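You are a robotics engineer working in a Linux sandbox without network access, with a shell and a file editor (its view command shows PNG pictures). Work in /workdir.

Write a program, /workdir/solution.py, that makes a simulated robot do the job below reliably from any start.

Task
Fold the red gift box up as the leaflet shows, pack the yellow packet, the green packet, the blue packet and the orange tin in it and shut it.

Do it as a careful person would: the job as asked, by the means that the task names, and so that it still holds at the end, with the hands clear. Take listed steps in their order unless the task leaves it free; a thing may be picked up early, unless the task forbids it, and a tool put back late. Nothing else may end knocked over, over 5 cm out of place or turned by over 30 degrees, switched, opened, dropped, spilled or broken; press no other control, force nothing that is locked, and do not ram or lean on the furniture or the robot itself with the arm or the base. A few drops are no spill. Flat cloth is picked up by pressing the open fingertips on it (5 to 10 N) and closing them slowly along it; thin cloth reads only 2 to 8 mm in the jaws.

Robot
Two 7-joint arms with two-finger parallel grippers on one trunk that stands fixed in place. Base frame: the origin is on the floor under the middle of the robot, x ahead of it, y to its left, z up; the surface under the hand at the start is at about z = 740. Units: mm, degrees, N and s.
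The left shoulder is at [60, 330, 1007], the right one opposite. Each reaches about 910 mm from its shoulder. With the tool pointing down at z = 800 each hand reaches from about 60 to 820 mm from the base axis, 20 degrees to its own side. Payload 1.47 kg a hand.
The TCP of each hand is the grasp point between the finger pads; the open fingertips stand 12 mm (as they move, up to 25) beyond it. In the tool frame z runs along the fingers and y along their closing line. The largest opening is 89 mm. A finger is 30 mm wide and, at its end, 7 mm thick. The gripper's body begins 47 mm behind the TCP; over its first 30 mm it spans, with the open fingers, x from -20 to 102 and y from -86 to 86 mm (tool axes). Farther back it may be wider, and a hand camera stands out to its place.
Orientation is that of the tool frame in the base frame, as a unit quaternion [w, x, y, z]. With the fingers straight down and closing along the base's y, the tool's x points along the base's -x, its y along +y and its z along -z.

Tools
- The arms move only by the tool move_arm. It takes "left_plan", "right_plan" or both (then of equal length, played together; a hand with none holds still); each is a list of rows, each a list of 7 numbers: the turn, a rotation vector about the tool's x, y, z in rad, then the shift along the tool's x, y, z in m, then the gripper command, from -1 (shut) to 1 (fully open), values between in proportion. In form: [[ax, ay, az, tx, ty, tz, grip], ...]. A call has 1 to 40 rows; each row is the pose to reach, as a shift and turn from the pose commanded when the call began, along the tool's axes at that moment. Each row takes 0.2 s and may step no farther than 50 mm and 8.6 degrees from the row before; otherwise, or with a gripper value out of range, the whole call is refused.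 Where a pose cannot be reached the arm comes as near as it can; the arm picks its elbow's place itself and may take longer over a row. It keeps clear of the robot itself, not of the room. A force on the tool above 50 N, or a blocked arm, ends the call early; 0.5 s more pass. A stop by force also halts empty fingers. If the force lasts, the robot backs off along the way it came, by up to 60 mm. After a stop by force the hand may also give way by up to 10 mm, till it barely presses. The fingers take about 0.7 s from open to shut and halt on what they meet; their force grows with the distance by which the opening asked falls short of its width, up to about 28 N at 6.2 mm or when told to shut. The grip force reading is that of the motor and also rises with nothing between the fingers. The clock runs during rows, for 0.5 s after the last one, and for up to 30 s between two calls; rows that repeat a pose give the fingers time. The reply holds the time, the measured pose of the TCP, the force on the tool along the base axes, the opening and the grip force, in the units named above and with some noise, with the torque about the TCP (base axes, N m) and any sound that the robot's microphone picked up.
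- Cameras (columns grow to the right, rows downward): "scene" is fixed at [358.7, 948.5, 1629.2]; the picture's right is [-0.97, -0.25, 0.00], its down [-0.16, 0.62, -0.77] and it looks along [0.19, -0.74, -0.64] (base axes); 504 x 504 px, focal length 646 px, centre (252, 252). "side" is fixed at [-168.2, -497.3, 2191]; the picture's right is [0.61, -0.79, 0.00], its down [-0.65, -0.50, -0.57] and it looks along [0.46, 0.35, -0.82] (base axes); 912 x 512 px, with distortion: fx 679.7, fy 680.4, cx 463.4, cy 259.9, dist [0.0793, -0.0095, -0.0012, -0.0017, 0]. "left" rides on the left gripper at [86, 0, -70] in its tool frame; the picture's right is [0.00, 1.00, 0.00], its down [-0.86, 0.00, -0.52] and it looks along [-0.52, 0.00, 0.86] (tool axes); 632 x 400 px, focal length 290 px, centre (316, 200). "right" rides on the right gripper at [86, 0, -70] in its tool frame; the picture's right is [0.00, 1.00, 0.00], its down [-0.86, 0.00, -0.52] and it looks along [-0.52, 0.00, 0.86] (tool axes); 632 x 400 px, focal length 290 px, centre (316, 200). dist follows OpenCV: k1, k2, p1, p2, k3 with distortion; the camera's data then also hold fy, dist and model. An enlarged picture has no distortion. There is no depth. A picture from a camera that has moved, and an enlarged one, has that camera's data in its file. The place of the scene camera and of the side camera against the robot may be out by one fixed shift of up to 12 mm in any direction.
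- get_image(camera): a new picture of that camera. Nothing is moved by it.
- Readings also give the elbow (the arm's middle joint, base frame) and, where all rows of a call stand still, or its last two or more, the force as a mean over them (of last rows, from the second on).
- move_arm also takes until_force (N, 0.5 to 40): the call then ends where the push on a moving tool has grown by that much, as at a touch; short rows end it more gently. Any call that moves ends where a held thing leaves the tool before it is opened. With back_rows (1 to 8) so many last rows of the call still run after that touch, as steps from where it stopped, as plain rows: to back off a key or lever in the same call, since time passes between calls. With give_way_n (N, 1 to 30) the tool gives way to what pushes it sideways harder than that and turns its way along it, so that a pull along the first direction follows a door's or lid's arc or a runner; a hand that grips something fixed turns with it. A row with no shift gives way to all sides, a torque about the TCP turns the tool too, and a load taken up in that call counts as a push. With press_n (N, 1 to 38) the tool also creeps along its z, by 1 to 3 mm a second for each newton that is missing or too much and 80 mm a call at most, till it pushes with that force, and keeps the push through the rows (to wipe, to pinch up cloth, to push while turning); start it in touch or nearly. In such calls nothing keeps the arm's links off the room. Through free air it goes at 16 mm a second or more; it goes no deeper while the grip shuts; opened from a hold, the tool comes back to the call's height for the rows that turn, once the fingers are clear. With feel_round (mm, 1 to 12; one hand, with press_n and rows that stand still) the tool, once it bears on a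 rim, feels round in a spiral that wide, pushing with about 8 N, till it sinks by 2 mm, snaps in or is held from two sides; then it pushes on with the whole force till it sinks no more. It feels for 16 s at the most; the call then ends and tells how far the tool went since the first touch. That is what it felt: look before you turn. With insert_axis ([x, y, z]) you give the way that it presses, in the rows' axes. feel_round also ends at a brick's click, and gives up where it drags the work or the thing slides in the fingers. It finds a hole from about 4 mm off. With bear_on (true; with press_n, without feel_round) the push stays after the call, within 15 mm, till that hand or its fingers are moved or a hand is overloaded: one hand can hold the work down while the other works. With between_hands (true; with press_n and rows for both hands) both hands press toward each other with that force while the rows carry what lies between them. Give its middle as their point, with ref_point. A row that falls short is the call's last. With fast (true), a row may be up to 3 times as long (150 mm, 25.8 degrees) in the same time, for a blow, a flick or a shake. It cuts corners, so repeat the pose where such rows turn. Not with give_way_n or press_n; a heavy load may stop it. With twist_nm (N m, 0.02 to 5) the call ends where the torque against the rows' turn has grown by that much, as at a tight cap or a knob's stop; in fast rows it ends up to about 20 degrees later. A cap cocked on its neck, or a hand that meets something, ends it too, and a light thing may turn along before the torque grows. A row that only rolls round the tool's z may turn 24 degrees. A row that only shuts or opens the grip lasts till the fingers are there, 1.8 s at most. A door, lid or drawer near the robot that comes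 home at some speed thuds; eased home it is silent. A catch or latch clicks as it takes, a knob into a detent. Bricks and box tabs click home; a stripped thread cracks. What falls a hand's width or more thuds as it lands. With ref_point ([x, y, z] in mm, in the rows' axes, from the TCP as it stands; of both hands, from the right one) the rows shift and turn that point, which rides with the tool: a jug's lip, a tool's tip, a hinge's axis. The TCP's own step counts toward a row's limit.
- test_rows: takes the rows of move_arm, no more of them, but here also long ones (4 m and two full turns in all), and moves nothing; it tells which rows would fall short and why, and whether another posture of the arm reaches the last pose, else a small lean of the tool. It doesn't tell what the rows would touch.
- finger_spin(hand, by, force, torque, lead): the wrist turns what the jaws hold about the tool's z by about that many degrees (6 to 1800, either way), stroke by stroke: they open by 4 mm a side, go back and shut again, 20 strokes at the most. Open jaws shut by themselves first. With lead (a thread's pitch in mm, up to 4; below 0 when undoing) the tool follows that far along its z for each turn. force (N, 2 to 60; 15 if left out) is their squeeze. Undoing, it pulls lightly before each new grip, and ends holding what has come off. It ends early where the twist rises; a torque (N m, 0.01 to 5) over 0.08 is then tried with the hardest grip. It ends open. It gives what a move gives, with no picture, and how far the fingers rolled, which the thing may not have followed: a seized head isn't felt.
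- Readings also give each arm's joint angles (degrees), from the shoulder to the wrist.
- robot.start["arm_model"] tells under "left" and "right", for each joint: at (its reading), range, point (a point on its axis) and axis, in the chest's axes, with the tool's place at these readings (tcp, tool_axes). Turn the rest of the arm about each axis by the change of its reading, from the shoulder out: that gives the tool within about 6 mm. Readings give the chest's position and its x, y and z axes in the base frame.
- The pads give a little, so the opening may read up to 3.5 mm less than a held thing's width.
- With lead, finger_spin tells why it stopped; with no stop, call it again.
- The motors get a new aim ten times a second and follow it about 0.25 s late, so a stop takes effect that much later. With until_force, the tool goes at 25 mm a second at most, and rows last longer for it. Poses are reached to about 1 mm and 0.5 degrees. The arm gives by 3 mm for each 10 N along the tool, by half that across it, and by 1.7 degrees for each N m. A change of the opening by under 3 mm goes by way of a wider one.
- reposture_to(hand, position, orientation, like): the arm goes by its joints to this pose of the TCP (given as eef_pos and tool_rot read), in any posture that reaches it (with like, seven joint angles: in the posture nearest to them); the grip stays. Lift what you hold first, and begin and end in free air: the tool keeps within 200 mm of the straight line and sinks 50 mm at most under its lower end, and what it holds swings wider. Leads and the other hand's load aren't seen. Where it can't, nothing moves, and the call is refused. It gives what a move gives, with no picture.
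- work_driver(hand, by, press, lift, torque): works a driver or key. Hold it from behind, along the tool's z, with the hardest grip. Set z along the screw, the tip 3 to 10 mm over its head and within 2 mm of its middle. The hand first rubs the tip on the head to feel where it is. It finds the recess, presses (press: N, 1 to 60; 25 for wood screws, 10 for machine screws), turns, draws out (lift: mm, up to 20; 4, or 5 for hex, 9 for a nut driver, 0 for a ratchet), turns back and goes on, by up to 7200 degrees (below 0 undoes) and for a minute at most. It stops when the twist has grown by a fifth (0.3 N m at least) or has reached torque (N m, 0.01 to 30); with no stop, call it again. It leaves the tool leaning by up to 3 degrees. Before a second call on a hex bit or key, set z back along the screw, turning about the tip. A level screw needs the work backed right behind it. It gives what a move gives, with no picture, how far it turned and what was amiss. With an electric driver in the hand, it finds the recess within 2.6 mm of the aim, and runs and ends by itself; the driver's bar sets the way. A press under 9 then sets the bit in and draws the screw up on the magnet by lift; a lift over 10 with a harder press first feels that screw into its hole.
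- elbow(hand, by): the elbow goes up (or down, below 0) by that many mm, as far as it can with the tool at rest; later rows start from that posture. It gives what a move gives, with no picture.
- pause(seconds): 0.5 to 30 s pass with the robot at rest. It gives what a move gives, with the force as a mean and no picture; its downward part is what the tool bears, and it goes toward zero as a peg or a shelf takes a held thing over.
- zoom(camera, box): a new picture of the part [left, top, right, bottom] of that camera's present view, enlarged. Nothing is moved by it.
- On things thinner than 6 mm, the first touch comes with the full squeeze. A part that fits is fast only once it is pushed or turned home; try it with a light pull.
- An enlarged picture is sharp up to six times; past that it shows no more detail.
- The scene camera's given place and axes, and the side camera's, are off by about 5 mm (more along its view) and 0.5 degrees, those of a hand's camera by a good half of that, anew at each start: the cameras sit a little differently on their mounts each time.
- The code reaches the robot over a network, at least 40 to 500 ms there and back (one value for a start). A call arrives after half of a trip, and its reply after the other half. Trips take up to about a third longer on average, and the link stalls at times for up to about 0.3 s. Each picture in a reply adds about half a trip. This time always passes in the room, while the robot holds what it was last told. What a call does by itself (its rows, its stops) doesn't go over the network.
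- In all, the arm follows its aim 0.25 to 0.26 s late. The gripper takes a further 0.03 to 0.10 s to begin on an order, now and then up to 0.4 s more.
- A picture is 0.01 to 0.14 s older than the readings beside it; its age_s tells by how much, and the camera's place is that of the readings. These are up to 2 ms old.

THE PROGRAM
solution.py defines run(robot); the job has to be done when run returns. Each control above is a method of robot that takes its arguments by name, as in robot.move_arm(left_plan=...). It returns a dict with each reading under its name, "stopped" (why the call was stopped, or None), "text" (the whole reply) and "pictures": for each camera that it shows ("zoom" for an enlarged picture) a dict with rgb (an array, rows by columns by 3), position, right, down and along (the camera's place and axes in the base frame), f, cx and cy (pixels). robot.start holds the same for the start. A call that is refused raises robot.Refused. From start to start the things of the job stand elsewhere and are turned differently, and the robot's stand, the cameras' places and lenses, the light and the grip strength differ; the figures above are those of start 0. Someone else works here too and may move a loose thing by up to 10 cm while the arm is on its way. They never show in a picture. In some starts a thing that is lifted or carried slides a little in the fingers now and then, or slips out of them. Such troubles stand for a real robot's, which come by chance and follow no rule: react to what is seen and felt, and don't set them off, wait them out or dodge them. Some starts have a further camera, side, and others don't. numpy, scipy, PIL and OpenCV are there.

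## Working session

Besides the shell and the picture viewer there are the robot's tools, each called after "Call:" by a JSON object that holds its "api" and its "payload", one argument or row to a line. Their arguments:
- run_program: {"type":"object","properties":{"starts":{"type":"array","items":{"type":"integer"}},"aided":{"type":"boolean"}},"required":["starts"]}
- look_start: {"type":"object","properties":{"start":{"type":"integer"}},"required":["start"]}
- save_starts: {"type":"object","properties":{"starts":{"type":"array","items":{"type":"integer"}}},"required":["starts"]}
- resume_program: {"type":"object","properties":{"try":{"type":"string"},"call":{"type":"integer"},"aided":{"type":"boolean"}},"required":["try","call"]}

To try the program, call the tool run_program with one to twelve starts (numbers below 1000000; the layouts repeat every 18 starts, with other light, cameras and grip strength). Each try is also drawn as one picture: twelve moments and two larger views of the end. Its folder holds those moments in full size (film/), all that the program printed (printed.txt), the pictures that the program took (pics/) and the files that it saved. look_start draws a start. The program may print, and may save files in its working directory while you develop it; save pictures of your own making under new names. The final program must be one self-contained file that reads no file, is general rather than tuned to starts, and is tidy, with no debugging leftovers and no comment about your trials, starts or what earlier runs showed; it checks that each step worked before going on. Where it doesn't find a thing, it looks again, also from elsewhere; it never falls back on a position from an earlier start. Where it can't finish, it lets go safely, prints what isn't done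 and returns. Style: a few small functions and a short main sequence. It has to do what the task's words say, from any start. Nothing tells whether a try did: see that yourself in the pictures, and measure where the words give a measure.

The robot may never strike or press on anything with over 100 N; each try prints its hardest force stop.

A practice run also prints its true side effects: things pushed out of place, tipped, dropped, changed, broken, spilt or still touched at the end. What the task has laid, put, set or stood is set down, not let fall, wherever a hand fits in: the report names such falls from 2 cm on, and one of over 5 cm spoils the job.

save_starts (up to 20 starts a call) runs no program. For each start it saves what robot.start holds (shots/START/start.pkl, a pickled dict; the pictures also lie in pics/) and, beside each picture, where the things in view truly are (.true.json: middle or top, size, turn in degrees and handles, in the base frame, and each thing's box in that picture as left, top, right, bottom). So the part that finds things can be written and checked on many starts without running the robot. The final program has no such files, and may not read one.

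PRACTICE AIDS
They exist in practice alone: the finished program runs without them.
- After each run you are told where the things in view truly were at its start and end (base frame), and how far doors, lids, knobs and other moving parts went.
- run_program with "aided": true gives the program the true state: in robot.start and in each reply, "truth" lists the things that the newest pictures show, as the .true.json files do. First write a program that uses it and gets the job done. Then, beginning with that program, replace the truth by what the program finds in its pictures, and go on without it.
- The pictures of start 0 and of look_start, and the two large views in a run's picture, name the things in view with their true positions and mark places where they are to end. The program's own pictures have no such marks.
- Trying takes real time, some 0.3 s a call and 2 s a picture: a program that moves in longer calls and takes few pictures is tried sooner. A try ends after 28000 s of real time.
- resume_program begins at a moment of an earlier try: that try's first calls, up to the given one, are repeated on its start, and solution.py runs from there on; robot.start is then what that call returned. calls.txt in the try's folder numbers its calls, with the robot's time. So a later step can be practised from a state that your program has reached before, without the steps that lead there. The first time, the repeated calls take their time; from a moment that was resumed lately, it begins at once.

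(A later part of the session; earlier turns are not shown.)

View /workdir/pics/m.png

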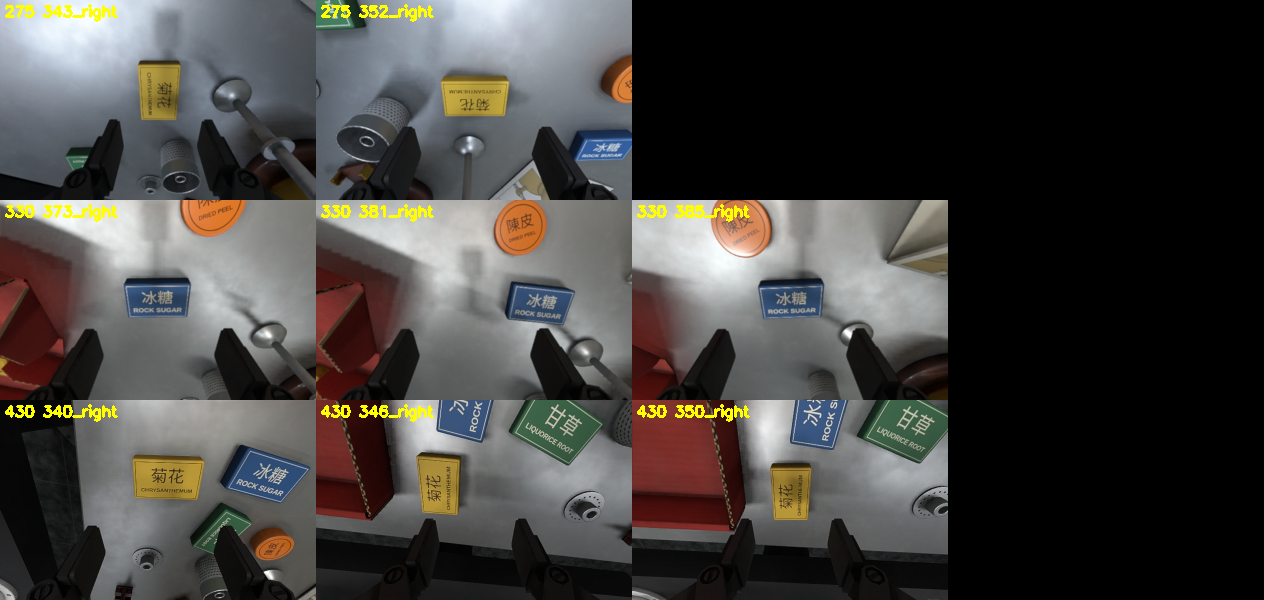

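Call:
{"api": "run_program", "payload": {
  "starts": [5004,60014,7009,81009,90012,123459,234001,345603,450004,612005,720011,900017]
}}

```text
start 5004: the program ran to its end; ended at 839 s after 400 calls; force stops 0; side effects: none; picture: runs/084_start5004/film.png
truly, at the start (base frame, mm): red gift box middle [554.0, 146.0, 741.0], turned -91.0 degrees; yellow packet middle [700.0, -90.0, 749.0], turned -161.0 degrees; red gift box inside top [556.0, 146.0, 743.0], turned -91.0 degrees; green packet middle [490.0, -92.0, 749.0], turned -72.0 degrees; blue packet middle [393.0, -120.0, 749.0], turned 62.0 degrees; orange tin middle [686.0, -182.0, 749.0], turned 95.0 degrees; red gift box wall top middle [433.0, 148.0, 741.0], turned to -0.0 degrees (shut 90.0, open 0.0); red gift box inner wall middle [405.0, 148.0, 741.0], turned to -0.0 degrees (shut 90.0, open 0.0); red gift box front wall middle [460.0, 147.0, 741.0], turned to -0.0 degrees (shut 90.0, open 0.0); red gift box left front ear middle [461.0, 273.0, 741.0], turned to -0.0 degrees (shut 90.0, open 0.0); red gift box right front ear middle [457.0, 21.0, 741.0], turned to -0.0 degrees (shut 90.0, open 0.0); red gift box left side middle [556.0, 272.0, 741.0], turned to 0.0 degrees (shut 90.0, open 0.0); red gift box right side middle [552.0, 20.0, 741.0], turned to 0.0 degrees (shut 90.0, open 0.0); herb basket middle [519.0, -275.0, 767.0], turned 90.0 degrees; spreader disc middle [414.0, -280.0, 748.0], turned 90.0 degrees; red gift box back wall middle [648.0, 144.0, 741.0], turned to -0.0 degrees (shut 90.0, open 0.0)
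truly, at the end (base frame, mm): red gift box middle [414.0, 120.0, 741.0], turned -89.0 degrees; yellow packet middle [450.0, 122.0, 752.0], turned 91.0 degrees; red gift box inside top [416.0, 121.0, 743.0], turned -89.0 degrees; green packet middle [414.0, 184.0, 752.0], turned 2.0 degrees; blue packet middle [418.0, 59.0, 752.0], turned 2.0 degrees; orange tin middle [394.0, 121.0, 752.0], turned 20.0 degrees; red gift box left lid wing middle [416.0, 218.0, 772.0], turned to 88.9 degrees (shut 90.0, open 0.0); red gift box right lid wing middle [420.0, 24.0, 772.0], turned to 91.9 degrees (shut 90.0, open 0.0); red gift box left side middle [412.0, 222.0, 766.0], turned to 89.6 degrees (shut 90.0, open 0.0); red gift box right side middle [416.0, 19.0, 766.0], turned to 89.6 degrees (shut 90.0, open 0.0); red gift box left back ear middle [478.0, 196.0, 766.0], turned to 89.4 degrees (shut 90.0, open 0.0); red gift box left front ear middle [347.0, 192.0, 766.0], turned to 89.6 degrees (shut 90.0, open 0.0); red gift box right back ear middle [481.0, 48.0, 766.0], turned to 89.4 degrees (shut 90.0, open 0.0); red gift box right front ear middle [350.0, 47.0, 766.0], turned to 89.6 degrees (shut 90.0, open 0.0); red gift box lid middle [421.0, 121.0, 790.0], turned to 93.0 degrees (shut 90.0, open 0.0); red gift box wall top middle [348.0, 119.0, 791.0], turned to 88.9 degrees (shut 90.0, open 0.0)
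truly, parts that move: red gift box wall top turns from 90 (shut) to 0 (open) degrees: -0 at the start, -0 to 92.3 on the way, 88.9 at the end; red gift box inner wall turns from 90 (shut) to 0 (open) degrees: -0 at the start, -0 to 125.4 on the way, 90.2 at the end; red gift box front wall turns from 90 (shut) to 0 (open) degrees: -0 at the start, -0.1 to 90.6 on the way, 89.4 at the end; red gift box left front ear turns from 90 (shut) to 0 (open) degrees: -0 at the start, -0.5 to 148.3 on the way, 89.6 at the end; red gift box right front ear turns from 90 (shut) to 0 (open) degrees: -0 at the start, -1.2 to 145.3 on the way, 89.6 at the end; red gift box left side turns from 90 (shut) to 0 (open) degrees: 0 at the start, 0 to 134.5 on the way, 89.6 at the end; red gift box right side turns from 90 (shut) to 0 (open) degrees: 0 at the start, 0 to 134.8 on the way, 89.6 at the end; red gift box back wall turns from 90 (shut) to 0 (open) degrees: -0 at the start, -1.6 to 70 on the way, 11.9 at the end

start 60014: the program ran to its end; ended at 943 s after 419 calls; force stops 0; side effects: none; picture: runs/084_start60014/film.png
truly, at the start (base frame, mm): red gift box middle [432.0, 28.0, 741.0], turned -12.0 degrees; yellow packet middle [390.0, -224.0, 749.0], turned -88.0 degrees; red gift box inside top [432.0, 30.0, 743.0], turned -12.0 degrees; green packet middle [532.0, -227.0, 749.0], turned -60.0 degrees; blue packet middle [652.0, -226.0, 749.0], turned -25.0 degrees; orange tin middle [664.0, -83.0, 749.0], turned 107.0 degrees; red gift box back wall middle [450.0, 120.0, 741.0], turned to -0.0 degrees (shut 90.0, open 0.0); red gift box right back ear middle [574.0, 94.0, 741.0], turned to 0.0 degrees (shut 90.0, open 0.0); red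 gift box right side middle [555.0, 3.0, 741.0], turned to 0.0 degrees (shut 90.0, open 0.0); red gift box lid middle [468.0, 207.0, 741.0], turned to -0.0 degrees (shut 90.0, open 0.0); red gift box left back ear middle [327.0, 145.0, 741.0], turned to 0.0 degrees (shut 90.0, open 0.0); red gift box front wall middle [413.0, -64.0, 741.0], turned to -0.0 degrees (shut 90.0, open 0.0); red gift box left side middle [308.0, 53.0, 741.0], turned to 0.0 degrees (shut 90.0, open 0.0); red gift box right lid wing middle [582.0, 186.0, 741.0], turned to 0.0 degrees (shut 90.0, open 0.0); herb basket middle [469.0, -325.0, 767.0], turned 90.0 degrees; red gift box wall top middle [407.0, -91.0, 741.0], turned to -0.0 degrees (shut 90.0, open 0.0)
truly, at the end (base frame, mm): red gift box middle [407.0, 97.0, 741.0], turned -88.0 degrees; yellow packet middle [444.0, 98.0, 752.0], turned 92.0 degrees; red gift box inside top [409.0, 97.0, 743.0], turned -88.0 degrees; green packet middle [407.0, 159.0, 752.0], turned 1.0 degrees; blue packet middle [410.0, 34.0, 752.0], turned 2.0 degrees; orange tin middle [386.0, 95.0, 752.0], turned 17.0 degrees; red gift box left lid wing middle [409.0, 194.0, 772.0], turned to 91.0 degrees (shut 90.0, open 0.0); red gift box right lid wing middle [414.0, 2.0, 772.0], turned to 95.4 degrees (shut 90.0, open 0.0); red gift box left side middle [404.0, 199.0, 766.0], turned to 89.5 degrees (shut 90.0, open 0.0); red gift box right side middle [410.0, -5.0, 766.0], turned to 89.5 degrees (shut 90.0, open 0.0); red gift box left back ear middle [471.0, 173.0, 766.0], turned to 89.4 degrees (shut 90.0, open 0.0); red gift box left front ear middle [339.0, 168.0, 766.0], turned to 89.6 degrees (shut 90.0, open 0.0); red gift box right front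 ear middle [344.0, 23.0, 766.0], turned to 89.6 degrees (shut 90.0, open 0.0); red gift box right back ear middle [476.0, 25.0, 766.0], turned to 89.4 degrees (shut 90.0, open 0.0); red gift box lid middle [415.0, 97.0, 790.0], turned to 92.8 degrees (shut 90.0, open 0.0); red gift box wall top middle [341.0, 95.0, 790.0], turned to 90.8 degrees (shut 90.0, open 0.0)
truly, parts that move: red gift box back wall turns from 90 (shut) to 0 (open) degrees: -0 at the start, -1.6 to 70.2 on the way, 12.8 at the end; red gift box right back ear turns from 90 (shut) to 0 (open) degrees: 0 at the start, -1.2 to 154.6 on the way, 89.4 at the end; red gift box right side turns from 90 (shut) to 0 (open) degrees: 0 at the start, -0.1 to 134.8 on the way, 89.5 at the end; red gift box lid turns from 90 (shut) to 0 (open) degrees: -0 at the start, -0.5 to 92.8 on the way, 92.8 at the end; red gift box left back ear turns from 90 (shut) to 0 (open) degrees: 0 at the start, -1.4 to 152.6 on the way, 89.4 at the end; red gift box front wall turns from 90 (shut) to 0 (open) degrees: -0 at the start, -0.1 to 90.6 on the way, 89.4 at the end; red gift box left side turns from 90 (shut) to 0 (open) degrees: 0 at the start, 0 to 135 on the way, 89.5 at the end; red gift box right lid wing turns from 90 (shut) to 0 (open) degrees: 0 at the start, 0 to 163.3 on the way, 95.4 at the end

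start 7009: the program ran to its end; ended at 810 s after 407 calls; force stops 0; side effects: none; picture: runs/084_start7009/film.png
truly, at the start (base frame, mm): red gift box middle [496.0, 157.0, 741.0], turned -105.0 degrees; yellow packet middle [325.0, -51.0, 749.0], turned 135.0 degrees; red gift box inside top [498.0, 157.0, 743.0], turned -105.0 degrees; green packet middle [467.0, -88.0, 749.0], turned 39.0 degrees; blue packet middle [567.0, -130.0, 749.0], turned 5.0 degrees; orange tin middle [724.0, -133.0, 749.0], turned -127.0 degrees; riser stem middle [584.0, -235.0, 822.0], turned 90.0 degrees; herb basket middle [469.0, -225.0, 767.0], turned 90.0 degrees; red gift box left side middle [528.0, 279.0, 741.0], turned to 0.0 degrees (shut 90.0, open 0.0); red gift box left front ear middle [436.0, 303.0, 741.0], turned to -0.0 degrees (shut 90.0, open 0.0); red gift box front wall middle [405.0, 181.0, 741.0], turned to -0.0 degrees (shut 90.0, open 0.0); red gift box wall top middle [378.0, 188.0, 741.0], turned to -0.0 degrees (shut 90.0, open 0.0); red gift box inner wall middle [352.0, 195.0, 741.0], turned to -0.0 degrees (shut 90.0, open 0.0); red gift box left back ear middle [618.0, 256.0, 741.0], turned to 0.0 degrees (shut 90.0, open 0.0); red gift box back wall middle [587.0, 133.0, 741.0], turned to -0.0 degrees (shut 90.0, open 0.0); brass gourd urn middle [486.0, -431.0, 814.0], turned -90.0 degrees
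truly, at the end (base frame, mm): red gift box middle [414.0, 138.0, 741.0], turned -89.0 degrees; yellow packet middle [453.0, 138.0, 752.0], turned 91.0 degrees; red gift box inside top [416.0, 138.0, 743.0], turned -89.0 degrees; green packet middle [416.0, 201.0, 752.0], turned 0.0 degrees; blue packet middle [419.0, 74.0, 752.0], turned 1.0 degrees; orange tin middle [398.0, 138.0, 752.0], turned 164.0 degrees; red gift box left lid wing middle [417.0, 236.0, 772.0], turned to 88.6 degrees (shut 90.0, open 0.0); red gift box right lid wing middle [420.0, 42.0, 772.0], turned to 93.0 degrees (shut 90.0, open 0.0); red gift box left side middle [413.0, 240.0, 766.0], turned to 89.5 degrees (shut 90.0, open 0.0); red gift box right side middle [416.0, 36.0, 766.0], turned to 89.5 degrees (shut 90.0, open 0.0); red gift box left back ear middle [479.0, 213.0, 766.0], turned to 89.4 degrees (shut 90.0, open 0.0); red gift box left front ear middle [347.0, 210.0, 766.0], turned to 89.6 degrees (shut 90.0, open 0.0); red gift box right front ear middle [349.0, 65.0, 766.0], turned to 89.6 degrees (shut 90.0, open 0.0); red gift box right back ear middle [481.0, 65.0, 766.0], turned to 89.4 degrees (shut 90.0, open 0.0); red gift box lid middle [421.0, 138.0, 791.0], turned to 92.4 degrees (shut 90.0, open 0.0); red gift box wall top middle [348.0, 137.0, 791.0], turned to 89.4 degrees (shut 90.0, open 0.0)
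truly, parts that move: red gift box left side turns from 90 (shut) to 0 (open) degrees: 0 at the start, 0 to 137.7 on the way, 89.5 at the end; red gift box left front ear turns from 90 (shut) to 0 (open) degrees: -0 at the start, -6.5 to 149.8 on the way, 89.6 at the end; red gift box front wall turns from 90 (shut) to 0 (open) degrees: -0 at the start, -0.1 to 90.8 on the way, 89.4 at the end; red gift box wall top turns from 90 (shut) to 0 (open) degrees: -0 at the start, -0 to 92.8 on the way, 89.4 at the end; red gift box inner wall turns from 90 (shut) to 0 (open) degrees: -0 at the start, -0 to 122.9 on the way, 89.8 at the end; red gift box left back ear turns from 90 (shut) to 0 (open) degrees: 0 at the start, -6.5 to 154.1 on the way, 89.4 at the end; red gift box back wall turns from 90 (shut) to 0 (open) degrees: -0 at the start, -1.6 to 70.1 on the way, 15.7 at the end; red gift box right lid wing turns from 90 (shut) to 0 (open) degrees: 0 at the start, 0 to 159.6 on the way, 93 at the end

start 81009: the program ran to its end; ended at 854 s after 388 calls; force stops 0; side effects: none; picture: runs/084_start81009/film.png
truly, at the start (base frame, mm): red gift box middle [457.0, 96.0, 741.0], turned -97.0 degrees; yellow packet middle [352.0, -134.0, 749.0], turned -133.0 degrees; red gift box inside top [459.0, 96.0, 743.0], turned -97.0 degrees; green packet middle [609.0, -176.0, 749.0], turned 86.0 degrees; blue packet middle [520.0, -131.0, 749.0], turned 2.0 degrees; orange tin middle [696.0, -180.0, 749.0], turned -11.0 degrees; red gift box back wall middle [550.0, 84.0, 741.0], turned to -0.0 degrees (shut 90.0, open 0.0); red gift box left side middle [473.0, 221.0, 741.0], turned to 0.0 degrees (shut 90.0, open 0.0); red gift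 box left back ear middle [565.0, 209.0, 741.0], turned to 0.0 degrees (shut 90.0, open 0.0); red gift box front wall middle [364.0, 108.0, 741.0], turned to -0.0 degrees (shut 90.0, open 0.0); red gift box lid middle [638.0, 73.0, 741.0], turned to -0.0 degrees (shut 90.0, open 0.0); red gift box wall top middle [336.0, 111.0, 741.0], turned to -0.0 degrees (shut 90.0, open 0.0); red gift box right side middle [441.0, -29.0, 741.0], turned to 0.0 degrees (shut 90.0, open 0.0); red gift box left front ear middle [379.0, 233.0, 741.0], turned to -0.0 degrees (shut 90.0, open 0.0); red gift box right back ear middle [534.0, -41.0, 741.0], turned to 0.0 degrees (shut 90.0, open 0.0); red gift box left lid wing middle [655.0, 187.0, 741.0], turned to 0.0 degrees (shut 90.0, open 0.0)
truly, at the end (base frame, mm): red gift box middle [415.0, 110.0, 741.0], turned -89.0 degrees; yellow packet middle [452.0, 110.0, 752.0], turned 91.0 degrees; red gift box inside top [417.0, 110.0, 743.0], turned -89.0 degrees; green packet middle [416.0, 172.0, 752.0], turned -179.0 degrees; blue packet middle [418.0, 49.0, 752.0], turned 1.0 degrees; red gift box right lid wing middle [421.0, 13.0, 772.0], turned to 92.1 degrees (shut 90.0, open 0.0); red gift box left lid wing middle [418.0, 206.0, 772.0], turned to 91.5 degrees (shut 90.0, open 0.0); red gift box right side middle [417.0, 8.0, 766.0], turned to 89.5 degrees (shut 90.0, open 0.0); red gift box left side middle [414.0, 211.0, 766.0], turned to 89.5 degrees (shut 90.0, open 0.0); red gift box right front ear middle [350.0, 36.0, 766.0], turned to 89.6 degrees (shut 90.0, open 0.0); red gift box left back ear middle [480.0, 185.0, 766.0], turned to 89.4 degrees (shut 90.0, open 0.0); red gift box right back ear middle [482.0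, 36.0, 766.0], turned to 89.4 degrees (shut 90.0, open 0.0); red gift box left front ear middle [348.0, 181.0, 766.0], turned to 89.6 degrees (shut 90.0, open 0.0); red gift box lid middle [422.0, 110.0, 790.0], turned to 92.7 degrees (shut 90.0, open 0.0); red gift box wall top middle [349.0, 109.0, 790.0], turned to 91.1 degrees (shut 90.0, open 0.0); red gift box lid flap middle [358.0, 109.0, 770.0], turned to 86.9 degrees (shut 90.0, open 0.0)
truly, parts that move: red gift box back wall turns from 90 (shut) to 0 (open) degrees: -0 at the start, -1.6 to 70.5 on the way, 14 at the end; red gift box left side turns from 90 (shut) to 0 (open) degrees: 0 at the start, 0 to 135.3 on the way, 89.5 at the end; red gift box left back ear turns from 90 (shut) to 0 (open) degrees: 0 at the start, -2 to 153.4 on the way, 89.4 at the end; red gift box front wall turns from 90 (shut) to 0 (open) degrees: -0 at the start, -0.2 to 90.6 on the way, 89.4 at the end; red gift box lid turns from 90 (shut) to 0 (open) degrees: -0 at the start, -0.5 to 92.9 on the way, 92.7 at the end; red gift box wall top turns from 90 (shut) to 0 (open) degrees: -0 at the start, -0.1 to 97.3 on the way, 91.1 at the end; red gift box right side turns from 90 (shut) to 0 (open) degrees: 0 at the start, 0 to 134.6 on the way, 89.5 at the end; red gift box left front ear turns from 90 (shut) to 0 (open) degrees: -0 at the start, -2 to 147 on the way, 89.6 at the end

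start 90012: the program ran to its end; ended at 828 s after 388 calls; force stops 0; side effects: none; picture: runs/084_start90012/film.png
truly, at the start (base frame, mm): red gift box middle [552.0, 278.0, 741.0], turned -93.0 degrees; yellow packet middle [378.0, 16.0, 749.0], turned -47.0 degrees; red gift box inside top [554.0, 278.0, 743.0], turned -93.0 degrees; green packet middle [478.0, -47.0, 749.0], turned -175.0 degrees; blue packet middle [538.0, 67.0, 749.0], turned -162.0 degrees; orange tin middle [618.0, -42.0, 749.0], turned 82.0 degrees; red gift box left front ear middle [465.0, 409.0, 741.0], turned to -0.0 degrees (shut 90.0, open 0.0); red gift box front wall middle [459.0, 283.0, 741.0], turned to -0.0 degrees (shut 90.0, open 0.0); red gift box left side middle [559.0, 404.0, 741.0], turned to 0.0 degrees (shut 90.0, open 0.0); red gift box wall top middle [431.0, 285.0, 741.0], turned to -0.0 degrees (shut 90.0, open 0.0); red gift box inner wall middle [403.0, 287.0, 741.0], turned to -0.0 degrees (shut 90.0, open 0.0); red gift box left back ear middle [653.0, 398.0, 741.0], turned to 0.0 degrees (shut 90.0, open 0.0); red gift box back wall middle [646.0, 273.0, 741.0], turned to -0.0 degrees (shut 90.0, open 0.0); red gift box right front ear middle [450.0, 158.0, 741.0], turned to -0.0 degrees (shut 90.0, open 0.0); red gift box right side middle [545.0, 152.0, 741.0], turned to 0.0 degrees (shut 90.0, open 0.0); spreader disc middle [414.0, -130.0, 748.0], turned 90.0 degrees
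truly, at the end (base frame, mm): red gift box middle [414.0, 244.0, 741.0], turned -89.0 degrees; yellow packet middle [452.0, 243.0, 752.0], turned -90.0 degrees; red gift box inside top [415.0, 244.0, 743.0], turned -89.0 degrees; green packet middle [413.0, 308.0, 752.0], turned 2.0 degrees; blue packet middle [414.0, 181.0, 752.0], turned -180.0 degrees; orange tin middle [391.0, 246.0, 752.0], turned -53.0 degrees; red gift box left lid wing middle [417.0, 341.0, 772.0], turned to 89.1 degrees (shut 90.0, open 0.0); red gift box right lid wing middle [419.0, 148.0, 772.0], turned to 93.7 degrees (shut 90.0, open 0.0); red gift box left side middle [413.0, 345.0, 766.0], turned to 89.5 degrees (shut 90.0, open 0.0); red gift box right side middle [415.0, 142.0, 766.0], turned to 89.5 degrees (shut 90.0, open 0.0); red gift box left back ear middle [479.0, 318.0, 766.0], turned to 89.4 degrees (shut 90.0, open 0.0); red gift box left front ear middle [347.0, 315.0, 766.0], turned to 89.6 degrees (shut 90.0, open 0.0); red gift box right front ear middle [348.0, 170.0, 766.0], turned to 89.6 degrees (shut 90.0, open 0.0); red gift box right back ear middle [480.0, 170.0, 766.0], turned to 89.4 degrees (shut 90.0, open 0.0); red gift box lid middle [421.0, 244.0, 790.0], turned to 92.8 degrees (shut 90.0, open 0.0); red gift box wall top middle [348.0, 243.0, 790.0], turned to 90.9 degrees (shut 90.0, open 0.0)
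truly, parts that move: red gift box left front ear turns from 90 (shut) to 0 (open) degrees: -0 at the start, -2.5 to 148 on the way, 89.6 at the end; red gift box front wall turns from 90 (shut) to 0 (open) degrees: -0 at the start, -0.1 to 90.6 on the way, 89.4 at the end; red gift box left side turns from 90 (shut) to 0 (open) degrees: 0 at the start, 0 to 135.7 on the way, 89.5 at the end; red gift box wall top turns from 90 (shut) to 0 (open) degrees: -0 at the start, -0.1 to 97.4 on the way, 90.9 at the end; red gift box inner wall turns from 90 (shut) to 0 (open) degrees: -0 at the start, -0 to 109.1 on the way, 88.3 at the end; red gift box left back ear turns from 90 (shut) to 0 (open) degrees: 0 at the start, -2.5 to 151.8 on the way, 89.4 at the end; red gift box back wall turns from 90 (shut) to 0 (open) degrees: -0 at the start, -1.5 to 71.5 on the way, 12.5 at the end; red gift box right front ear turns from 90 (shut) to 0 (open) degrees: -0 at the start, -3 to 146.8 on the way, 89.6 at the end

start 123459: the program ran to its end; ended at 998 s after 411 calls; force stops 0; side effects: none; picture: runs/084_start123459/film.png
truly, at the start (base frame, mm): red gift box middle [374.0, 152.0, 741.0], turned 9.0 degrees; yellow packet middle [258.0, -106.0, 749.0], turned 111.0 degrees; red gift box inside top [374.0, 154.0, 743.0], turned 9.0 degrees; green packet middle [453.0, -87.0, 749.0], turned 20.0 degrees; blue packet middle [640.0, -69.0, 749.0], turned -168.0 degrees; orange tin middle [365.0, -129.0, 749.0], turned -161.0 degrees; herb basket middle [419.0, -275.0, 767.0], turned 90.0 degrees; riser stem middle [534.0, -285.0, 822.0], turned 90.0 degrees; red gift box right back ear middle [483.0, 265.0, 741.0], turned to 0.0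 degrees (shut 90.0, open 0.0); red gift box right side middle [499.0, 173.0, 741.0], turned to 0.0 degrees (shut 90.0, open 0.0); red gift box right lid wing middle [458.0, 354.0, 741.0], turned to 0.0 degrees (shut 90.0, open 0.0); spreader disc middle [314.0, -280.0, 748.0], turned 90.0 degrees; red gift box back wall middle [359.0, 245.0, 741.0], turned to -0.0 degrees (shut 90.0, open 0.0); brown dosing spoon middle [634.0, 333.0, 774.0], turned 0.0 degrees; red gift box lid middle [345.0, 332.0, 741.0], turned to -0.0 degrees (shut 90.0, open 0.0); red gift box inner wall middle [398.0, 5.0, 741.0], turned to -0.0 degrees (shut 90.0, open 0.0)
truly, at the end (base frame, mm): red gift box middle [415.0, 122.0, 741.0], turned -89.0 degrees; yellow packet middle [451.0, 121.0, 752.0], turned 91.0 degrees; red gift box inside top [417.0, 122.0, 743.0], turned -89.0 degrees; green packet middle [415.0, 187.0, 752.0], turned -1.0 degrees; blue packet middle [417.0, 58.0, 752.0], turned 1.0 degrees; orange tin middle [394.0, 122.0, 752.0], turned 51.0 degrees; red gift box left lid wing middle [418.0, 218.0, 772.0], turned to 93.9 degrees (shut 90.0, open 0.0); red gift box right lid wing middle [420.0, 26.0, 772.0], turned to 93.1 degrees (shut 90.0, open 0.0); red gift box left side middle [414.0, 224.0, 766.0], turned to 89.5 degrees (shut 90.0, open 0.0); red gift box right side middle [416.0, 21.0, 766.0], turned to 89.5 degrees (shut 90.0, open 0.0); red gift box left back ear middle [480.0, 197.0, 766.0], turned to 89.4 degrees (shut 90.0, open 0.0); red gift box left front ear middle [348.0, 194.0, 766.0], turned to 89.6 degrees (shut 90.0, open 0.0); red gift box right front ear middle [350.0, 49.0, 766.0], turned to 89.6 degrees (shut 90.0, open 0.0); red gift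 box right back ear middle [482.0, 49.0, 766.0], turned to 89.4 degrees (shut 90.0, open 0.0); red gift box lid middle [422.0, 122.0, 790.0], turned to 92.6 degrees (shut 90.0, open 0.0); red gift box wall top middle [349.0, 121.0, 791.0], turned to 89.3 degrees (shut 90.0, open 0.0)
truly, parts that move: red gift box right back ear turns from 90 (shut) to 0 (open) degrees: 0 at the start, -2.4 to 152.8 on the way, 89.4 at the end; red gift box right side turns from 90 (shut) to 0 (open) degrees: 0 at the start, 0 to 135.6 on the way, 89.5 at the end; red gift box right lid wing turns from 90 (shut) to 0 (open) degrees: 0 at the start, -0.1 to 159.1 on the way, 93.1 at the end; red gift box back wall turns from 90 (shut) to 0 (open) degrees: -0 at the start, -1.6 to 71.1 on the way, 14.7 at the end; red gift box lid turns from 90 (shut) to 0 (open) degrees: -0 at the start, -0.5 to 92.7 on the way, 92.6 at the end; red gift box inner wall turns from 90 (shut) to 0 (open) degrees: -0 at the start, -0 to 123.8 on the way, 89.8 at the end; red gift box wall top turns from 90 (shut) to 0 (open) degrees: -0 at the start, -0 to 92.9 on the way, 89.3 at the end; red gift box front wall turns from 90 (shut) to 0 (open) degrees: -0 at the start, -0.1 to 90.7 on the way, 89.4 at the end

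start 234001: the program ran to its end; ended at 868 s after 393 calls; force stops 0; side effects: none; picture: runs/084_start234001/film.png
truly, at the start (base frame, mm): red gift box middle [545.0, 239.0, 741.0], turned -79.0 degrees; yellow packet middle [440.0, 5.0, 749.0], turned -23.0 degrees; red gift box inside top [547.0, 239.0, 743.0], turned -79.0 degrees; green packet middle [526.0, 14.0, 749.0], turned -80.0 degrees; blue packet middle [667.0, -24.0, 749.0], turned -27.0 degrees; orange tin middle [799.0, 19.0, 749.0], turned -82.0 degrees; red gift box front wall middle [453.0, 220.0, 741.0], turned to -0.0 degrees (shut 90.0, open 0.0); red gift box left side middle [521.0, 362.0, 741.0], turned to 0.0 degrees (shut 90.0, open 0.0); red gift box left front ear middle [428.0, 343.0, 741.0], turned to -0.0 degrees (shut 90.0, open 0.0); herb basket middle [569.0, -125.0, 767.0], turned 90.0 degrees; red gift box wall top middle [426.0, 215.0, 741.0], turned to -0.0 degrees (shut 90.0, open 0.0); red gift box back wall middle [637.0, 257.0, 741.0], turned to -0.0 degrees (shut 90.0, open 0.0); red gift box inner wall middle [399.0, 209.0, 741.0], turned to -0.0 degrees (shut 90.0, open 0.0); red gift box left back ear middle [612.0, 380.0, 741.0], turned to 0.0 degrees (shut 90.0, open 0.0); spreader disc middle [464.0, -130.0, 748.0], turned 90.0 degrees; riser stem middle [684.0, -135.0, 822.0], turned 90.0 degrees
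truly, at the end (base frame, mm): red gift box middle [453.0, 216.0, 741.0], turned -89.0 degrees; yellow packet middle [491.0, 212.0, 752.0], turned 91.0 degrees; red gift box inside top [455.0, 216.0, 743.0], turned -89.0 degrees; green packet middle [455.0, 276.0, 752.0], turned -179.0 degrees; blue packet middle [457.0, 151.0, 752.0], turned 1.0 degrees; orange tin middle [436.0, 214.0, 752.0], turned 54.0 degrees; red gift box left lid wing middle [456.0, 312.0, 772.0], turned to 93.2 degrees (shut 90.0, open 0.0); red gift box left side middle [452.0, 318.0, 766.0], turned to 89.5 degrees (shut 90.0, open 0.0); red gift box right lid wing middle [459.0, 120.0, 772.0], turned to 94.2 degrees (shut 90.0, open 0.0); red gift box right side middle [455.0, 114.0, 766.0], turned to 89.5 degrees (shut 90.0, open 0.0); red gift box left back ear middle [518.0, 291.0, 766.0], turned to 89.4 degrees (shut 90.0, open 0.0); red gift box left front ear middle [386.0, 287.0, 766.0], turned to 89.6 degrees (shut 90.0, open 0.0); red gift box right front ear middle [389.0, 142.0, 766.0], turned to 89.6 degrees (shut 90.0, open 0.0); red gift box right back ear middle [521.0, 143.0, 766.0], turned to 89.4 degrees (shut 90.0, open 0.0); red gift box lid middle [461.0, 216.0, 790.0], turned to 92.5 degrees (shut 90.0, open 0.0); red gift box wall top middle [387.0, 215.0, 790.0], turned to 91.4 degrees (shut 90.0, open 0.0)
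truly, parts that move: red gift box front wall turns from 90 (shut) to 0 (open) degrees: -0 at the start, -0.1 to 90.6 on the way, 89.4 at the end; red gift box left side turns from 90 (shut) to 0 (open) degrees: 0 at the start, 0 to 136.5 on the way, 89.5 at the end; red gift box left front ear turns from 90 (shut) to 0 (open) degrees: -0 at the start, -4 to 147.2 on the way, 89.6 at the end; red gift box wall top turns from 90 (shut) to 0 (open) degrees: -0 at the start, -0 to 98.3 on the way, 91.4 at the end; red gift box back wall turns from 90 (shut) to 0 (open) degrees: -0 at the start, -1.5 to 71.2 on the way, 12.3 at the end; red gift box inner wall turns from 90 (shut) to 0 (open) degrees: -0 at the start, -0 to 108.7 on the way, 87.7 at the end; red gift box left back ear turns from 90 (shut) to 0 (open) degrees: 0 at the start, -4 to 147.5 on the way, 89.4 at the end; red gift box right front ear turns from 90 (shut) to 0 (open) degrees: -0 at the start, -0.3 to 143.8 on the way, 89.6 at the end

start 345603: the program ran to its end; ended at 935 s after 388 calls; force stops 0; side effects: none; picture: runs/084_start345603/film.png
truly, at the start (base frame, mm): red gift box middle [555.0, 78.0, 741.0], turned -87.0 degrees; yellow packet middle [477.0, -179.0, 749.0], turned 141.0 degrees; red gift box inside top [556.0, 79.0, 743.0], turned -87.0 degrees; green packet middle [658.0, -131.0, 749.0], turned -136.0 degrees; blue packet middle [372.0, -101.0, 749.0], turned -69.0 degrees; orange tin middle [794.0, -156.0, 749.0], turned 172.0 degrees; red gift box front wall middle [461.0, 73.0, 741.0], turned to -0.0 degrees (shut 90.0, open 0.0); red gift box wall top middle [433.0, 72.0, 741.0], turned to -0.0 degrees (shut 90.0, open 0.0);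 red gift box inner wall middle [406.0, 71.0, 741.0], turned to -0.0 degrees (shut 90.0, open 0.0); red gift box left front ear middle [453.0, 199.0, 741.0], turned to -0.0 degrees (shut 90.0, open 0.0); red gift box right front ear middle [466.0, -52.0, 741.0], turned to -0.0 degrees (shut 90.0, open 0.0); red gift box left side middle [548.0, 204.0, 741.0], turned to 0.0 degrees (shut 90.0, open 0.0); spreader disc middle [414.0, -280.0, 748.0], turned 90.0 degrees; herb basket middle [519.0, -275.0, 767.0], turned 90.0 degrees; red gift box right side middle [561.0, -48.0, 741.0], turned to 0.0 degrees (shut 90.0, open 0.0); red tea plaque middle [384.0, -390.0, 766.0], turned -90.0 degrees
truly, at the end (base frame, mm): red gift box middle [419.0, 118.0, 741.0], turned -90.0 degrees; yellow packet middle [457.0, 115.0, 752.0], turned -90.0 degrees; red gift box inside top [421.0, 118.0, 743.0], turned -90.0 degrees; green packet middle [421.0, 179.0, 752.0], turned -180.0 degrees; blue packet middle [421.0, 52.0, 752.0], turned 0.0 degrees; orange tin middle [401.0, 116.0, 752.0], turned -4.0 degrees; red gift box left lid wing middle [423.0, 215.0, 772.0], turned to 89.7 degrees (shut 90.0, open 0.0); red gift box right lid wing middle [423.0, 22.0, 772.0], turned to 93.9 degrees (shut 90.0, open 0.0); red gift box left side middle [419.0, 220.0, 766.0], turned to 89.5 degrees (shut 90.0, open 0.0); red gift box right side middle [419.0, 17.0, 766.0], turned to 89.5 degrees (shut 90.0, open 0.0); red gift box left front ear middle [353.0, 191.0, 766.0], turned to 89.6 degrees (shut 90.0, open 0.0); red gift box left back ear middle [485.0, 192.0, 766.0], turned to 89.4 degrees (shut 90.0, open 0.0); red gift box right front ear middle [353.0, 46.0, 766.0], turned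 to 89.6 degrees (shut 90.0, open 0.0); red gift box right back ear middle [485.0, 44.0, 766.0], turned to 89.4 degrees (shut 90.0, open 0.0); red gift box lid middle [426.0, 118.0, 790.0], turned to 92.9 degrees (shut 90.0, open 0.0); red gift box wall top middle [353.0, 118.0, 790.0], turned to 90.9 degrees (shut 90.0, open 0.0)
truly, parts that move: red gift box front wall turns from 90 (shut) to 0 (open) degrees: -0 at the start, -0.2 to 90.6 on the way, 89.4 at the end; red gift box wall top turns from 90 (shut) to 0 (open) degrees: -0 at the start, -0.1 to 97.5 on the way, 90.9 at the end; red gift box inner wall turns from 90 (shut) to 0 (open) degrees: -0 at the start, -0 to 109.9 on the way, 88.3 at the end; red gift box left front ear turns from 90 (shut) to 0 (open) degrees: -0 at the start, -0 to 146.2 on the way, 89.6 at the end; red gift box right front ear turns from 90 (shut) to 0 (open) degrees: -0 at the start, -1.6 to 145.6 on the way, 89.6 at the end; red gift box left side turns from 90 (shut) to 0 (open) degrees: 0 at the start, 0 to 134.1 on the way, 89.5 at the end; red gift box right side turns from 90 (shut) to 0 (open) degrees: 0 at the start, 0 to 135.1 on the way, 89.5 at the end; red gift box left back ear turns from 90 (shut) to 0 (open) degrees: 0 at the start, -0.1 to 153.6 on the way, 89.4 at the end

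start 450004: the program ran to its end; ended at 989 s after 429 calls; force stops 0; side effects: none; picture: runs/084_start450004/film.png
truly, at the start (base frame, mm): red gift box middle [481.0, 223.0, 741.0], turned -85.0 degrees; yellow packet middle [459.0, -12.0, 749.0], turned 104.0 degrees; red gift box inside top [483.0, 223.0, 743.0], turned -85.0 degrees; green packet middle [567.0, -30.0, 749.0], turned -92.0 degrees; blue packet middle [657.0, -52.0, 749.0], turned -76.0 degrees; orange tin middle [755.0, 28.0, 749.0], turned -158.0 degrees; spreader disc middle [464.0, -130.0, 748.0], turned 90.0 degrees; red tea plaque middle [434.0, -240.0, 766.0], turned -90.0 degrees; herb basket middle [569.0, -125.0, 767.0], turned 90.0 degrees; red gift box front wall middle [388.0, 215.0, 741.0], turned to -0.0 degrees (shut 90.0, open 0.0); red gift box wall top middle [360.0, 213.0, 741.0], turned to -0.0 degrees (shut 90.0, open 0.0); red gift box inner wall middle [333.0, 211.0, 741.0], turned to -0.0 degrees (shut 90.0, open 0.0); red gift box left front ear middle [377.0, 341.0, 741.0], turned to -0.0 degrees (shut 90.0, open 0.0); red gift box left side middle [471.0, 349.0, 741.0], turned to 0.0 degrees (shut 90.0, open 0.0); riser stem middle [684.0, -135.0, 822.0], turned 90.0 degrees; red gift box right front ear middle [397.0, 90.0, 741.0], turned to -0.0 degrees (shut 90.0, open 0.0)
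truly, at the end (base frame, mm): red gift box middle [447.0, 226.0, 741.0], turned -90.0 degrees; yellow packet middle [487.0, 223.0, 752.0], turned -91.0 degrees; red gift box inside top [449.0, 226.0, 743.0], turned -90.0 degrees; green packet middle [447.0, 289.0, 752.0], turned 0.0 degrees; blue packet middle [446.0, 161.0, 752.0], turned 0.0 degrees; orange tin middle [429.0, 224.0, 752.0], turned -36.0 degrees; red gift box left lid wing middle [452.0, 322.0, 772.0], turned to 92.4 degrees (shut 90.0, open 0.0); red gift box right lid wing middle [451.0, 129.0, 772.0], turned to 90.8 degrees (shut 90.0, open 0.0); red gift box left side middle [447.0, 328.0, 766.0], turned to 89.5 degrees (shut 90.0, open 0.0); red gift box right side middle [447.0, 124.0, 766.0], turned to 89.5 degrees (shut 90.0, open 0.0); red gift box left back ear middle [513.0, 300.0, 766.0], turned to 89.4 degrees (shut 90.0, open 0.0); red gift box left front ear middle [381.0, 298.0, 766.0], turned to 89.6 degrees (shut 90.0, open 0.0); red gift box right front ear middle [381.0, 153.0, 766.0], turned to 89.6 degrees (shut 90.0, open 0.0); red gift box right back ear middle [513.0, 152.0, 766.0], turned to 89.4 degrees (shut 90.0, open 0.0); red gift box lid middle [454.0, 226.0, 790.0], turned to 92.9 degrees (shut 90.0, open 0.0); red gift box wall top middle [381.0, 226.0, 790.0], turned to 90.7 degrees (shut 90.0, open 0.0)
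truly, parts that move: red gift box front wall turns from 90 (shut) to 0 (open) degrees: -0 at the start, -0.1 to 90.6 on the way, 89.4 at the end; red gift box wall top turns from 90 (shut) to 0 (open) degrees: -0 at the start, -0.1 to 97.5 on the way, 90.7 at the end; red gift box inner wall turns from 90 (shut) to 0 (open) degrees: -0 at the start, -0 to 109.3 on the way, 88.4 at the end; red gift box left front ear turns from 90 (shut) to 0 (open) degrees: -0 at the start, -0.9 to 145 on the way, 89.6 at the end; red gift box left side turns from 90 (shut) to 0 (open) degrees: 0 at the start, -0.1 to 134.7 on the way, 89.5 at the end; red gift box right front ear turns from 90 (shut) to 0 (open) degrees: -0 at the start, -0 to 145.7 on the way, 89.6 at the end; red gift box back wall turns from 90 (shut) to 0 (open) degrees: -0 at the start, -1.8 to 70.4 on the way, 11.9 at the end; red gift box left back ear turns from 90 (shut) to 0 (open) degrees: 0 at the start, -0.9 to 149.8 on the way, 89.4 at the end

start 612005: the program ran to its end; ended at 882 s after 415 calls; force stops 0; side effects: none; picture: runs/084_start612005/film.png
truly, at the start (base frame, mm): red gift box middle [522.0, 22.0, 741.0], turned -71.0 degrees; yellow packet middle [602.0, -251.0, 749.0], turned -153.0 degrees; red gift box inside top [524.0, 22.0, 743.0], turned -71.0 degrees; green packet middle [444.0, -214.0, 749.0], turned 119.0 degrees; blue packet middle [797.0, -242.0, 749.0], turned 29.0 degrees; orange tin middle [741.0, -157.0, 749.0], turned 169.0 degrees; herb basket middle [519.0, -325.0, 767.0], turned 90.0 degrees; spreader disc middle [414.0, -330.0, 748.0], turned 90.0 degrees; red tea plaque middle [384.0, -440.0, 766.0], turned -90.0 degrees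; riser stem middle [634.0, -335.0, 822.0], turned 90.0 degrees; brass gourd urn middle [536.0, -531.0, 814.0], turned -90.0 degrees; red gift box right front ear middle [473.0, -128.0, 741.0], turned to -0.0 degrees (shut 90.0, open 0.0); red gift box left front ear middle [392.0, 111.0, 741.0], turned to -0.0 degrees (shut 90.0, open 0.0); red gift box left side middle [482.0, 141.0, 741.0], turned to 0.0 degrees (shut 90.0, open 0.0); tap key middle [384.0, -625.0, 767.0], turned -90.0 degrees; red gift box wall top middle [407.0, -17.0, 741.0], turned to -0.0 degrees (shut 90.0, open 0.0)
truly, at the end (base frame, mm): red gift box middle [411.0, 104.0, 741.0], turned -89.0 degrees; yellow packet middle [447.0, 104.0, 752.0], turned 91.0 degrees; red gift box inside top [412.0, 104.0, 743.0], turned -89.0 degrees; blue packet middle [415.0, 38.0, 752.0], turned 2.0 degrees; orange tin middle [390.0, 102.0, 752.0], turned 36.0 degrees; red gift box left lid wing middle [412.0, 200.0, 772.0], turned to 93.1 degrees (shut 90.0, open 0.0); red gift box right lid wing middle [417.0, 8.0, 772.0], turned to 93.7 degrees (shut 90.0, open 0.0); red gift box left side middle [408.0, 205.0, 766.0], turned to 89.5 degrees (shut 90.0, open 0.0); red gift box right side middle [413.0, 2.0, 766.0], turned to 89.5 degrees (shut 90.0, open 0.0); red gift box left front ear middle [343.0, 175.0, 766.0], turned to 89.6 degrees (shut 90.0, open 0.0); red gift box left back ear middle [475.0, 180.0, 766.0], turned to 89.4 degrees (shut 90.0, open 0.0); red gift box right front ear middle [347.0, 30.0, 766.0], turned to 89.6 degrees (shut 90.0, open 0.0); red gift box right back ear middle [478.0, 31.0, 766.0], turned to 89.4 degrees (shut 90.0, open 0.0); red gift box lid middle [418.0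, 104.0, 790.0], turned to 92.6 degrees (shut 90.0, open 0.0); red gift box wall top middle [345.0, 102.0, 791.0], turned to 88.8 degrees (shut 90.0, open 0.0); red gift box lid flap middle [353.0, 102.0, 770.0], turned to 87.0 degrees (shut 90.0, open 0.0)
truly, parts that move: red gift box right front ear turns from 90 (shut) to 0 (open) degrees: -0 at the start, -0.1 to 145.6 on the way, 89.6 at the end; red gift box left front ear turns from 90 (shut) to 0 (open) degrees: -0 at the start, -0.1 to 145.6 on the way, 89.6 at the end; red gift box left side turns from 90 (shut) to 0 (open) degrees: 0 at the start, 0 to 134.2 on the way, 89.5 at the end; red gift box wall top turns from 90 (shut) to 0 (open) degrees: -0 at the start, -0.1 to 92.5 on the way, 88.8 at the end; red gift box right side turns from 90 (shut) to 0 (open) degrees: 0 at the start, 0 to 134.1 on the way, 89.5 at the end; red gift box inner wall turns from 90 (shut) to 0 (open) degrees: -0 at the start, -0 to 122.8 on the way, 90.3 at the end; red gift box front wall turns from 90 (shut) to 0 (open) degrees: -0 at the start, -0.1 to 90.8 on the way, 89.4 at the end; red gift box left back ear turns from 90 (shut) to 0 (open) degrees: 0 at the start, -0.1 to 151.3 on the way, 89.4 at the end

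start 720011: the program ran to its end; ended at 822 s after 383 calls; force stops 0; side effects: none; picture: runs/084_start720011/film.png
truly, at the start (base frame, mm): red gift box middle [473.0, 168.0, 741.0], turned -91.0 degrees; yellow packet middle [389.0, -37.0, 749.0], turned -171.0 degrees; red gift box inside top [474.0, 168.0, 743.0], turned -91.0 degrees; green packet middle [493.0, -89.0, 749.0], turned 149.0 degrees; blue packet middle [750.0, -68.0, 749.0], turned -174.0 degrees; orange tin middle [603.0, -146.0, 749.0], turned -67.0 degrees; herb basket middle [469.0, -225.0, 767.0], turned 90.0 degrees; spreader disc middle [364.0, -230.0, 748.0], turned 90.0 degrees; riser stem middle [584.0, -235.0, 822.0], turned 90.0 degrees; red tea plaque middle [334.0, -340.0, 766.0], turned -90.0 degrees; red gift box front wall middle [379.0, 169.0, 741.0], turned to -0.0 degrees (shut 90.0, open 0.0); red gift box wall top middle [351.0, 170.0, 741.0], turned to -0.0 degrees (shut 90.0, open 0.0); red gift box left front ear middle [380.0, 295.0, 741.0], turned to -0.0 degrees (shut 90.0, open 0.0); red gift box inner wall middle [324.0, 170.0, 741.0], turned to -0.0 degrees (shut 90.0, open 0.0); red gift box left side middle [475.0, 294.0, 741.0], turned to 0.0 degrees (shut 90.0, open 0.0); brass gourd urn middle [486.0, -431.0, 814.0], turned -90.0 degrees
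truly, at the end (base frame, mm): red gift box middle [416.0, 134.0, 741.0], turned -88.0 degrees; yellow packet middle [456.0, 142.0, 752.0], turned 89.0 degrees; red gift box inside top [418.0, 134.0, 743.0], turned -88.0 degrees; green packet middle [416.0, 197.0, 752.0], turned -176.0 degrees; blue packet middle [420.0, 71.0, 752.0], turned -178.0 degrees; orange tin middle [395.0, 132.0, 752.0], turned 158.0 degrees; red gift box left lid wing middle [418.0, 231.0, 772.0], turned to 90.7 degrees (shut 90.0, open 0.0); red gift box right lid wing middle [423.0, 37.0, 772.0], turned to 90.4 degrees (shut 90.0, open 0.0); red gift box left side middle [413.0, 236.0, 766.0], turned to 89.5 degrees (shut 90.0, open 0.0); red gift box right side middle [419.0, 32.0, 766.0], turned to 89.5 degrees (shut 90.0, open 0.0); red gift box left front ear middle [348.0, 204.0, 766.0], turned to 89.6 degrees (shut 90.0, open 0.0); red gift box left back ear middle [480.0, 210.0, 766.0], turned to 89.4 degrees (shut 90.0, open 0.0); red gift box right front ear middle [352.0, 60.0, 766.0], turned to 89.6 degrees (shut 90.0, open 0.0); red gift box right back ear middle [484.0, 62.0, 766.0], turned to 89.4 degrees (shut 90.0, open 0.0); red gift box lid middle [423.0, 134.0, 790.0], turned to 92.6 degrees (shut 90.0, open 0.0); red gift box wall top middle [350.0, 132.0, 790.0], turned to 91.1 degrees (shut 90.0, open 0.0)
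truly, parts that move: red gift box front wall turns from 90 (shut) to 0 (open) degrees: -0 at the start, -0.1 to 90.6 on the way, 89.4 at the end; red gift box wall top turns from 90 (shut) to 0 (open) degrees: -0 at the start, -0 to 97.8 on the way, 91.1 at the end; red gift box left front ear turns from 90 (shut) to 0 (open) degrees: -0 at the start, -5.9 to 147.6 on the way, 89.6 at the end; red gift box inner wall turns from 90 (shut) to 0 (open) degrees: -0 at the start, -0 to 109.6 on the way, 88 at the end; red gift box left side turns from 90 (shut) to 0 (open) degrees: 0 at the start, 0 to 137.4 on the way, 89.5 at the end; red gift box right front ear turns from 90 (shut) to 0 (open) degrees: -0 at the start, -1 to 146.6 on the way, 89.6 at the end; red gift box right side turns from 90 (shut) to 0 (open) degrees: 0 at the start, 0 to 134.7 on the way, 89.5 at the end; red gift box left back ear turns from 90 (shut) to 0 (open) degrees: 0 at the start, -5.9 to 150.1 on the way, 89.4 at the end

start 900017: the program ran to its end; ended at 1012 s after 432 calls; force stops 0; side effects: none; picture: runs/084_start900017/film.png
truly, at the start (base frame, mm): red gift box middle [489.0, 142.0, 741.0], turned 28.0 degrees; yellow packet middle [603.0, -162.0, 749.0], turned -1.0 degrees; red gift box inside top [489.0, 143.0, 743.0], turned 28.0 degrees; green packet middle [494.0, -134.0, 749.0], turned -122.0 degrees; blue packet middle [739.0, -23.0, 749.0], turned 71.0 degrees; orange tin middle [700.0, -130.0, 749.0], turned 161.0 degrees; spreader disc middle [414.0, -280.0, 748.0], turned 90.0 degrees; herb basket middle [519.0, -275.0, 767.0], turned 90.0 degrees; red tea plaque middle [384.0, -390.0, 766.0], turned -90.0 degrees; red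 gift box back wall middle [445.0, 224.0, 741.0], turned to -0.0 degrees (shut 90.0, open 0.0); red gift box left back ear middle [334.0, 164.0, 741.0], turned to 0.0 degrees (shut 90.0, open 0.0); red gift box left side middle [378.0, 82.0, 741.0], turned to 0.0 degrees (shut 90.0, open 0.0); riser stem middle [634.0, -285.0, 822.0], turned 90.0 degrees; red gift box lid middle [403.0, 302.0, 741.0], turned to -0.0 degrees (shut 90.0, open 0.0); red gift box left lid wing middle [300.0, 250.0, 741.0], turned to 0.0 degrees (shut 90.0, open 0.0); red gift box left front ear middle [423.0, -1.0, 741.0], turned to -0.0 degrees (shut 90.0, open 0.0)
truly, at the end (base frame, mm): red gift box middle [409.0, 127.0, 741.0], turned -90.0 degrees; red gift box inside top [411.0, 127.0, 743.0], turned -90.0 degrees; green packet middle [408.0, 191.0, 752.0], turned -180.0 degrees; blue packet middle [409.0, 64.0, 752.0], turned 1.0 degrees; orange tin middle [390.0, 128.0, 752.0], turned 25.0 degrees; red gift box right lid wing middle [414.0, 31.0, 772.0], turned to 92.5 degrees (shut 90.0, open 0.0); red gift box left lid wing middle [413.0, 223.0, 772.0], turned to 92.9 degrees (shut 90.0, open 0.0); red gift box right side middle [410.0, 25.0, 766.0], turned to 89.5 degrees (shut 90.0, open 0.0); red gift box left side middle [409.0, 229.0, 766.0], turned to 89.5 degrees (shut 90.0, open 0.0); red gift box left front ear middle [343.0, 199.0, 766.0], turned to 89.6 degrees (shut 90.0, open 0.0); red gift box right front ear middle [344.0, 54.0, 766.0], turned to 89.6 degrees (shut 90.0, open 0.0); red gift box right back ear middle [476.0, 53.0, 766.0], turned to 89.4 degrees (shut 90.0, open 0.0); red gift box left back ear middle [475.0, 201.0, 766.0], turned to 89.4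 degrees (shut 90.0, open 0.0); red gift box lid middle [416.0, 127.0, 791.0], turned to 92.4 degrees (shut 90.0, open 0.0); red gift box wall top middle [343.0, 127.0, 791.0], turned to 89.1 degrees (shut 90.0, open 0.0); red gift box lid flap middle [352.0, 127.0, 771.0], turned to 87.2 degrees (shut 90.0, open 0.0)
truly, parts that move: red gift box back wall turns from 90 (shut) to 0 (open) degrees: -0 at the start, -1.6 to 68.9 on the way, 13 at the end; red gift box left back ear turns from 90 (shut) to 0 (open) degrees: 0 at the start, -0.6 to 151.6 on the way, 89.4 at the end; red gift box left side turns from 90 (shut) to 0 (open) degrees: 0 at the start, 0 to 134.5 on the way, 89.5 at the end; red gift box lid turns from 90 (shut) to 0 (open) degrees: -0 at the start, -0.5 to 92.4 on the way, 92.4 at the end; red gift box left lid wing turns from 90 (shut) to 0 (open) degrees: 0 at the start, -0.1 to 159.1 on the way, 92.9 at the end; red gift box left front ear turns from 90 (shut) to 0 (open) degrees: -0 at the start, -0.6 to 145 on the way, 89.6 at the end; red gift box lid flap turns from 90 (shut) to 0 (open) degrees: 0 at the start, 0 to 134.4 on the way, 87.2 at the end; red gift box right lid wing turns from 90 (shut) to 0 (open) degrees: 0 at the start, 0 to 158.5 on the way, 92.5 at the end
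```

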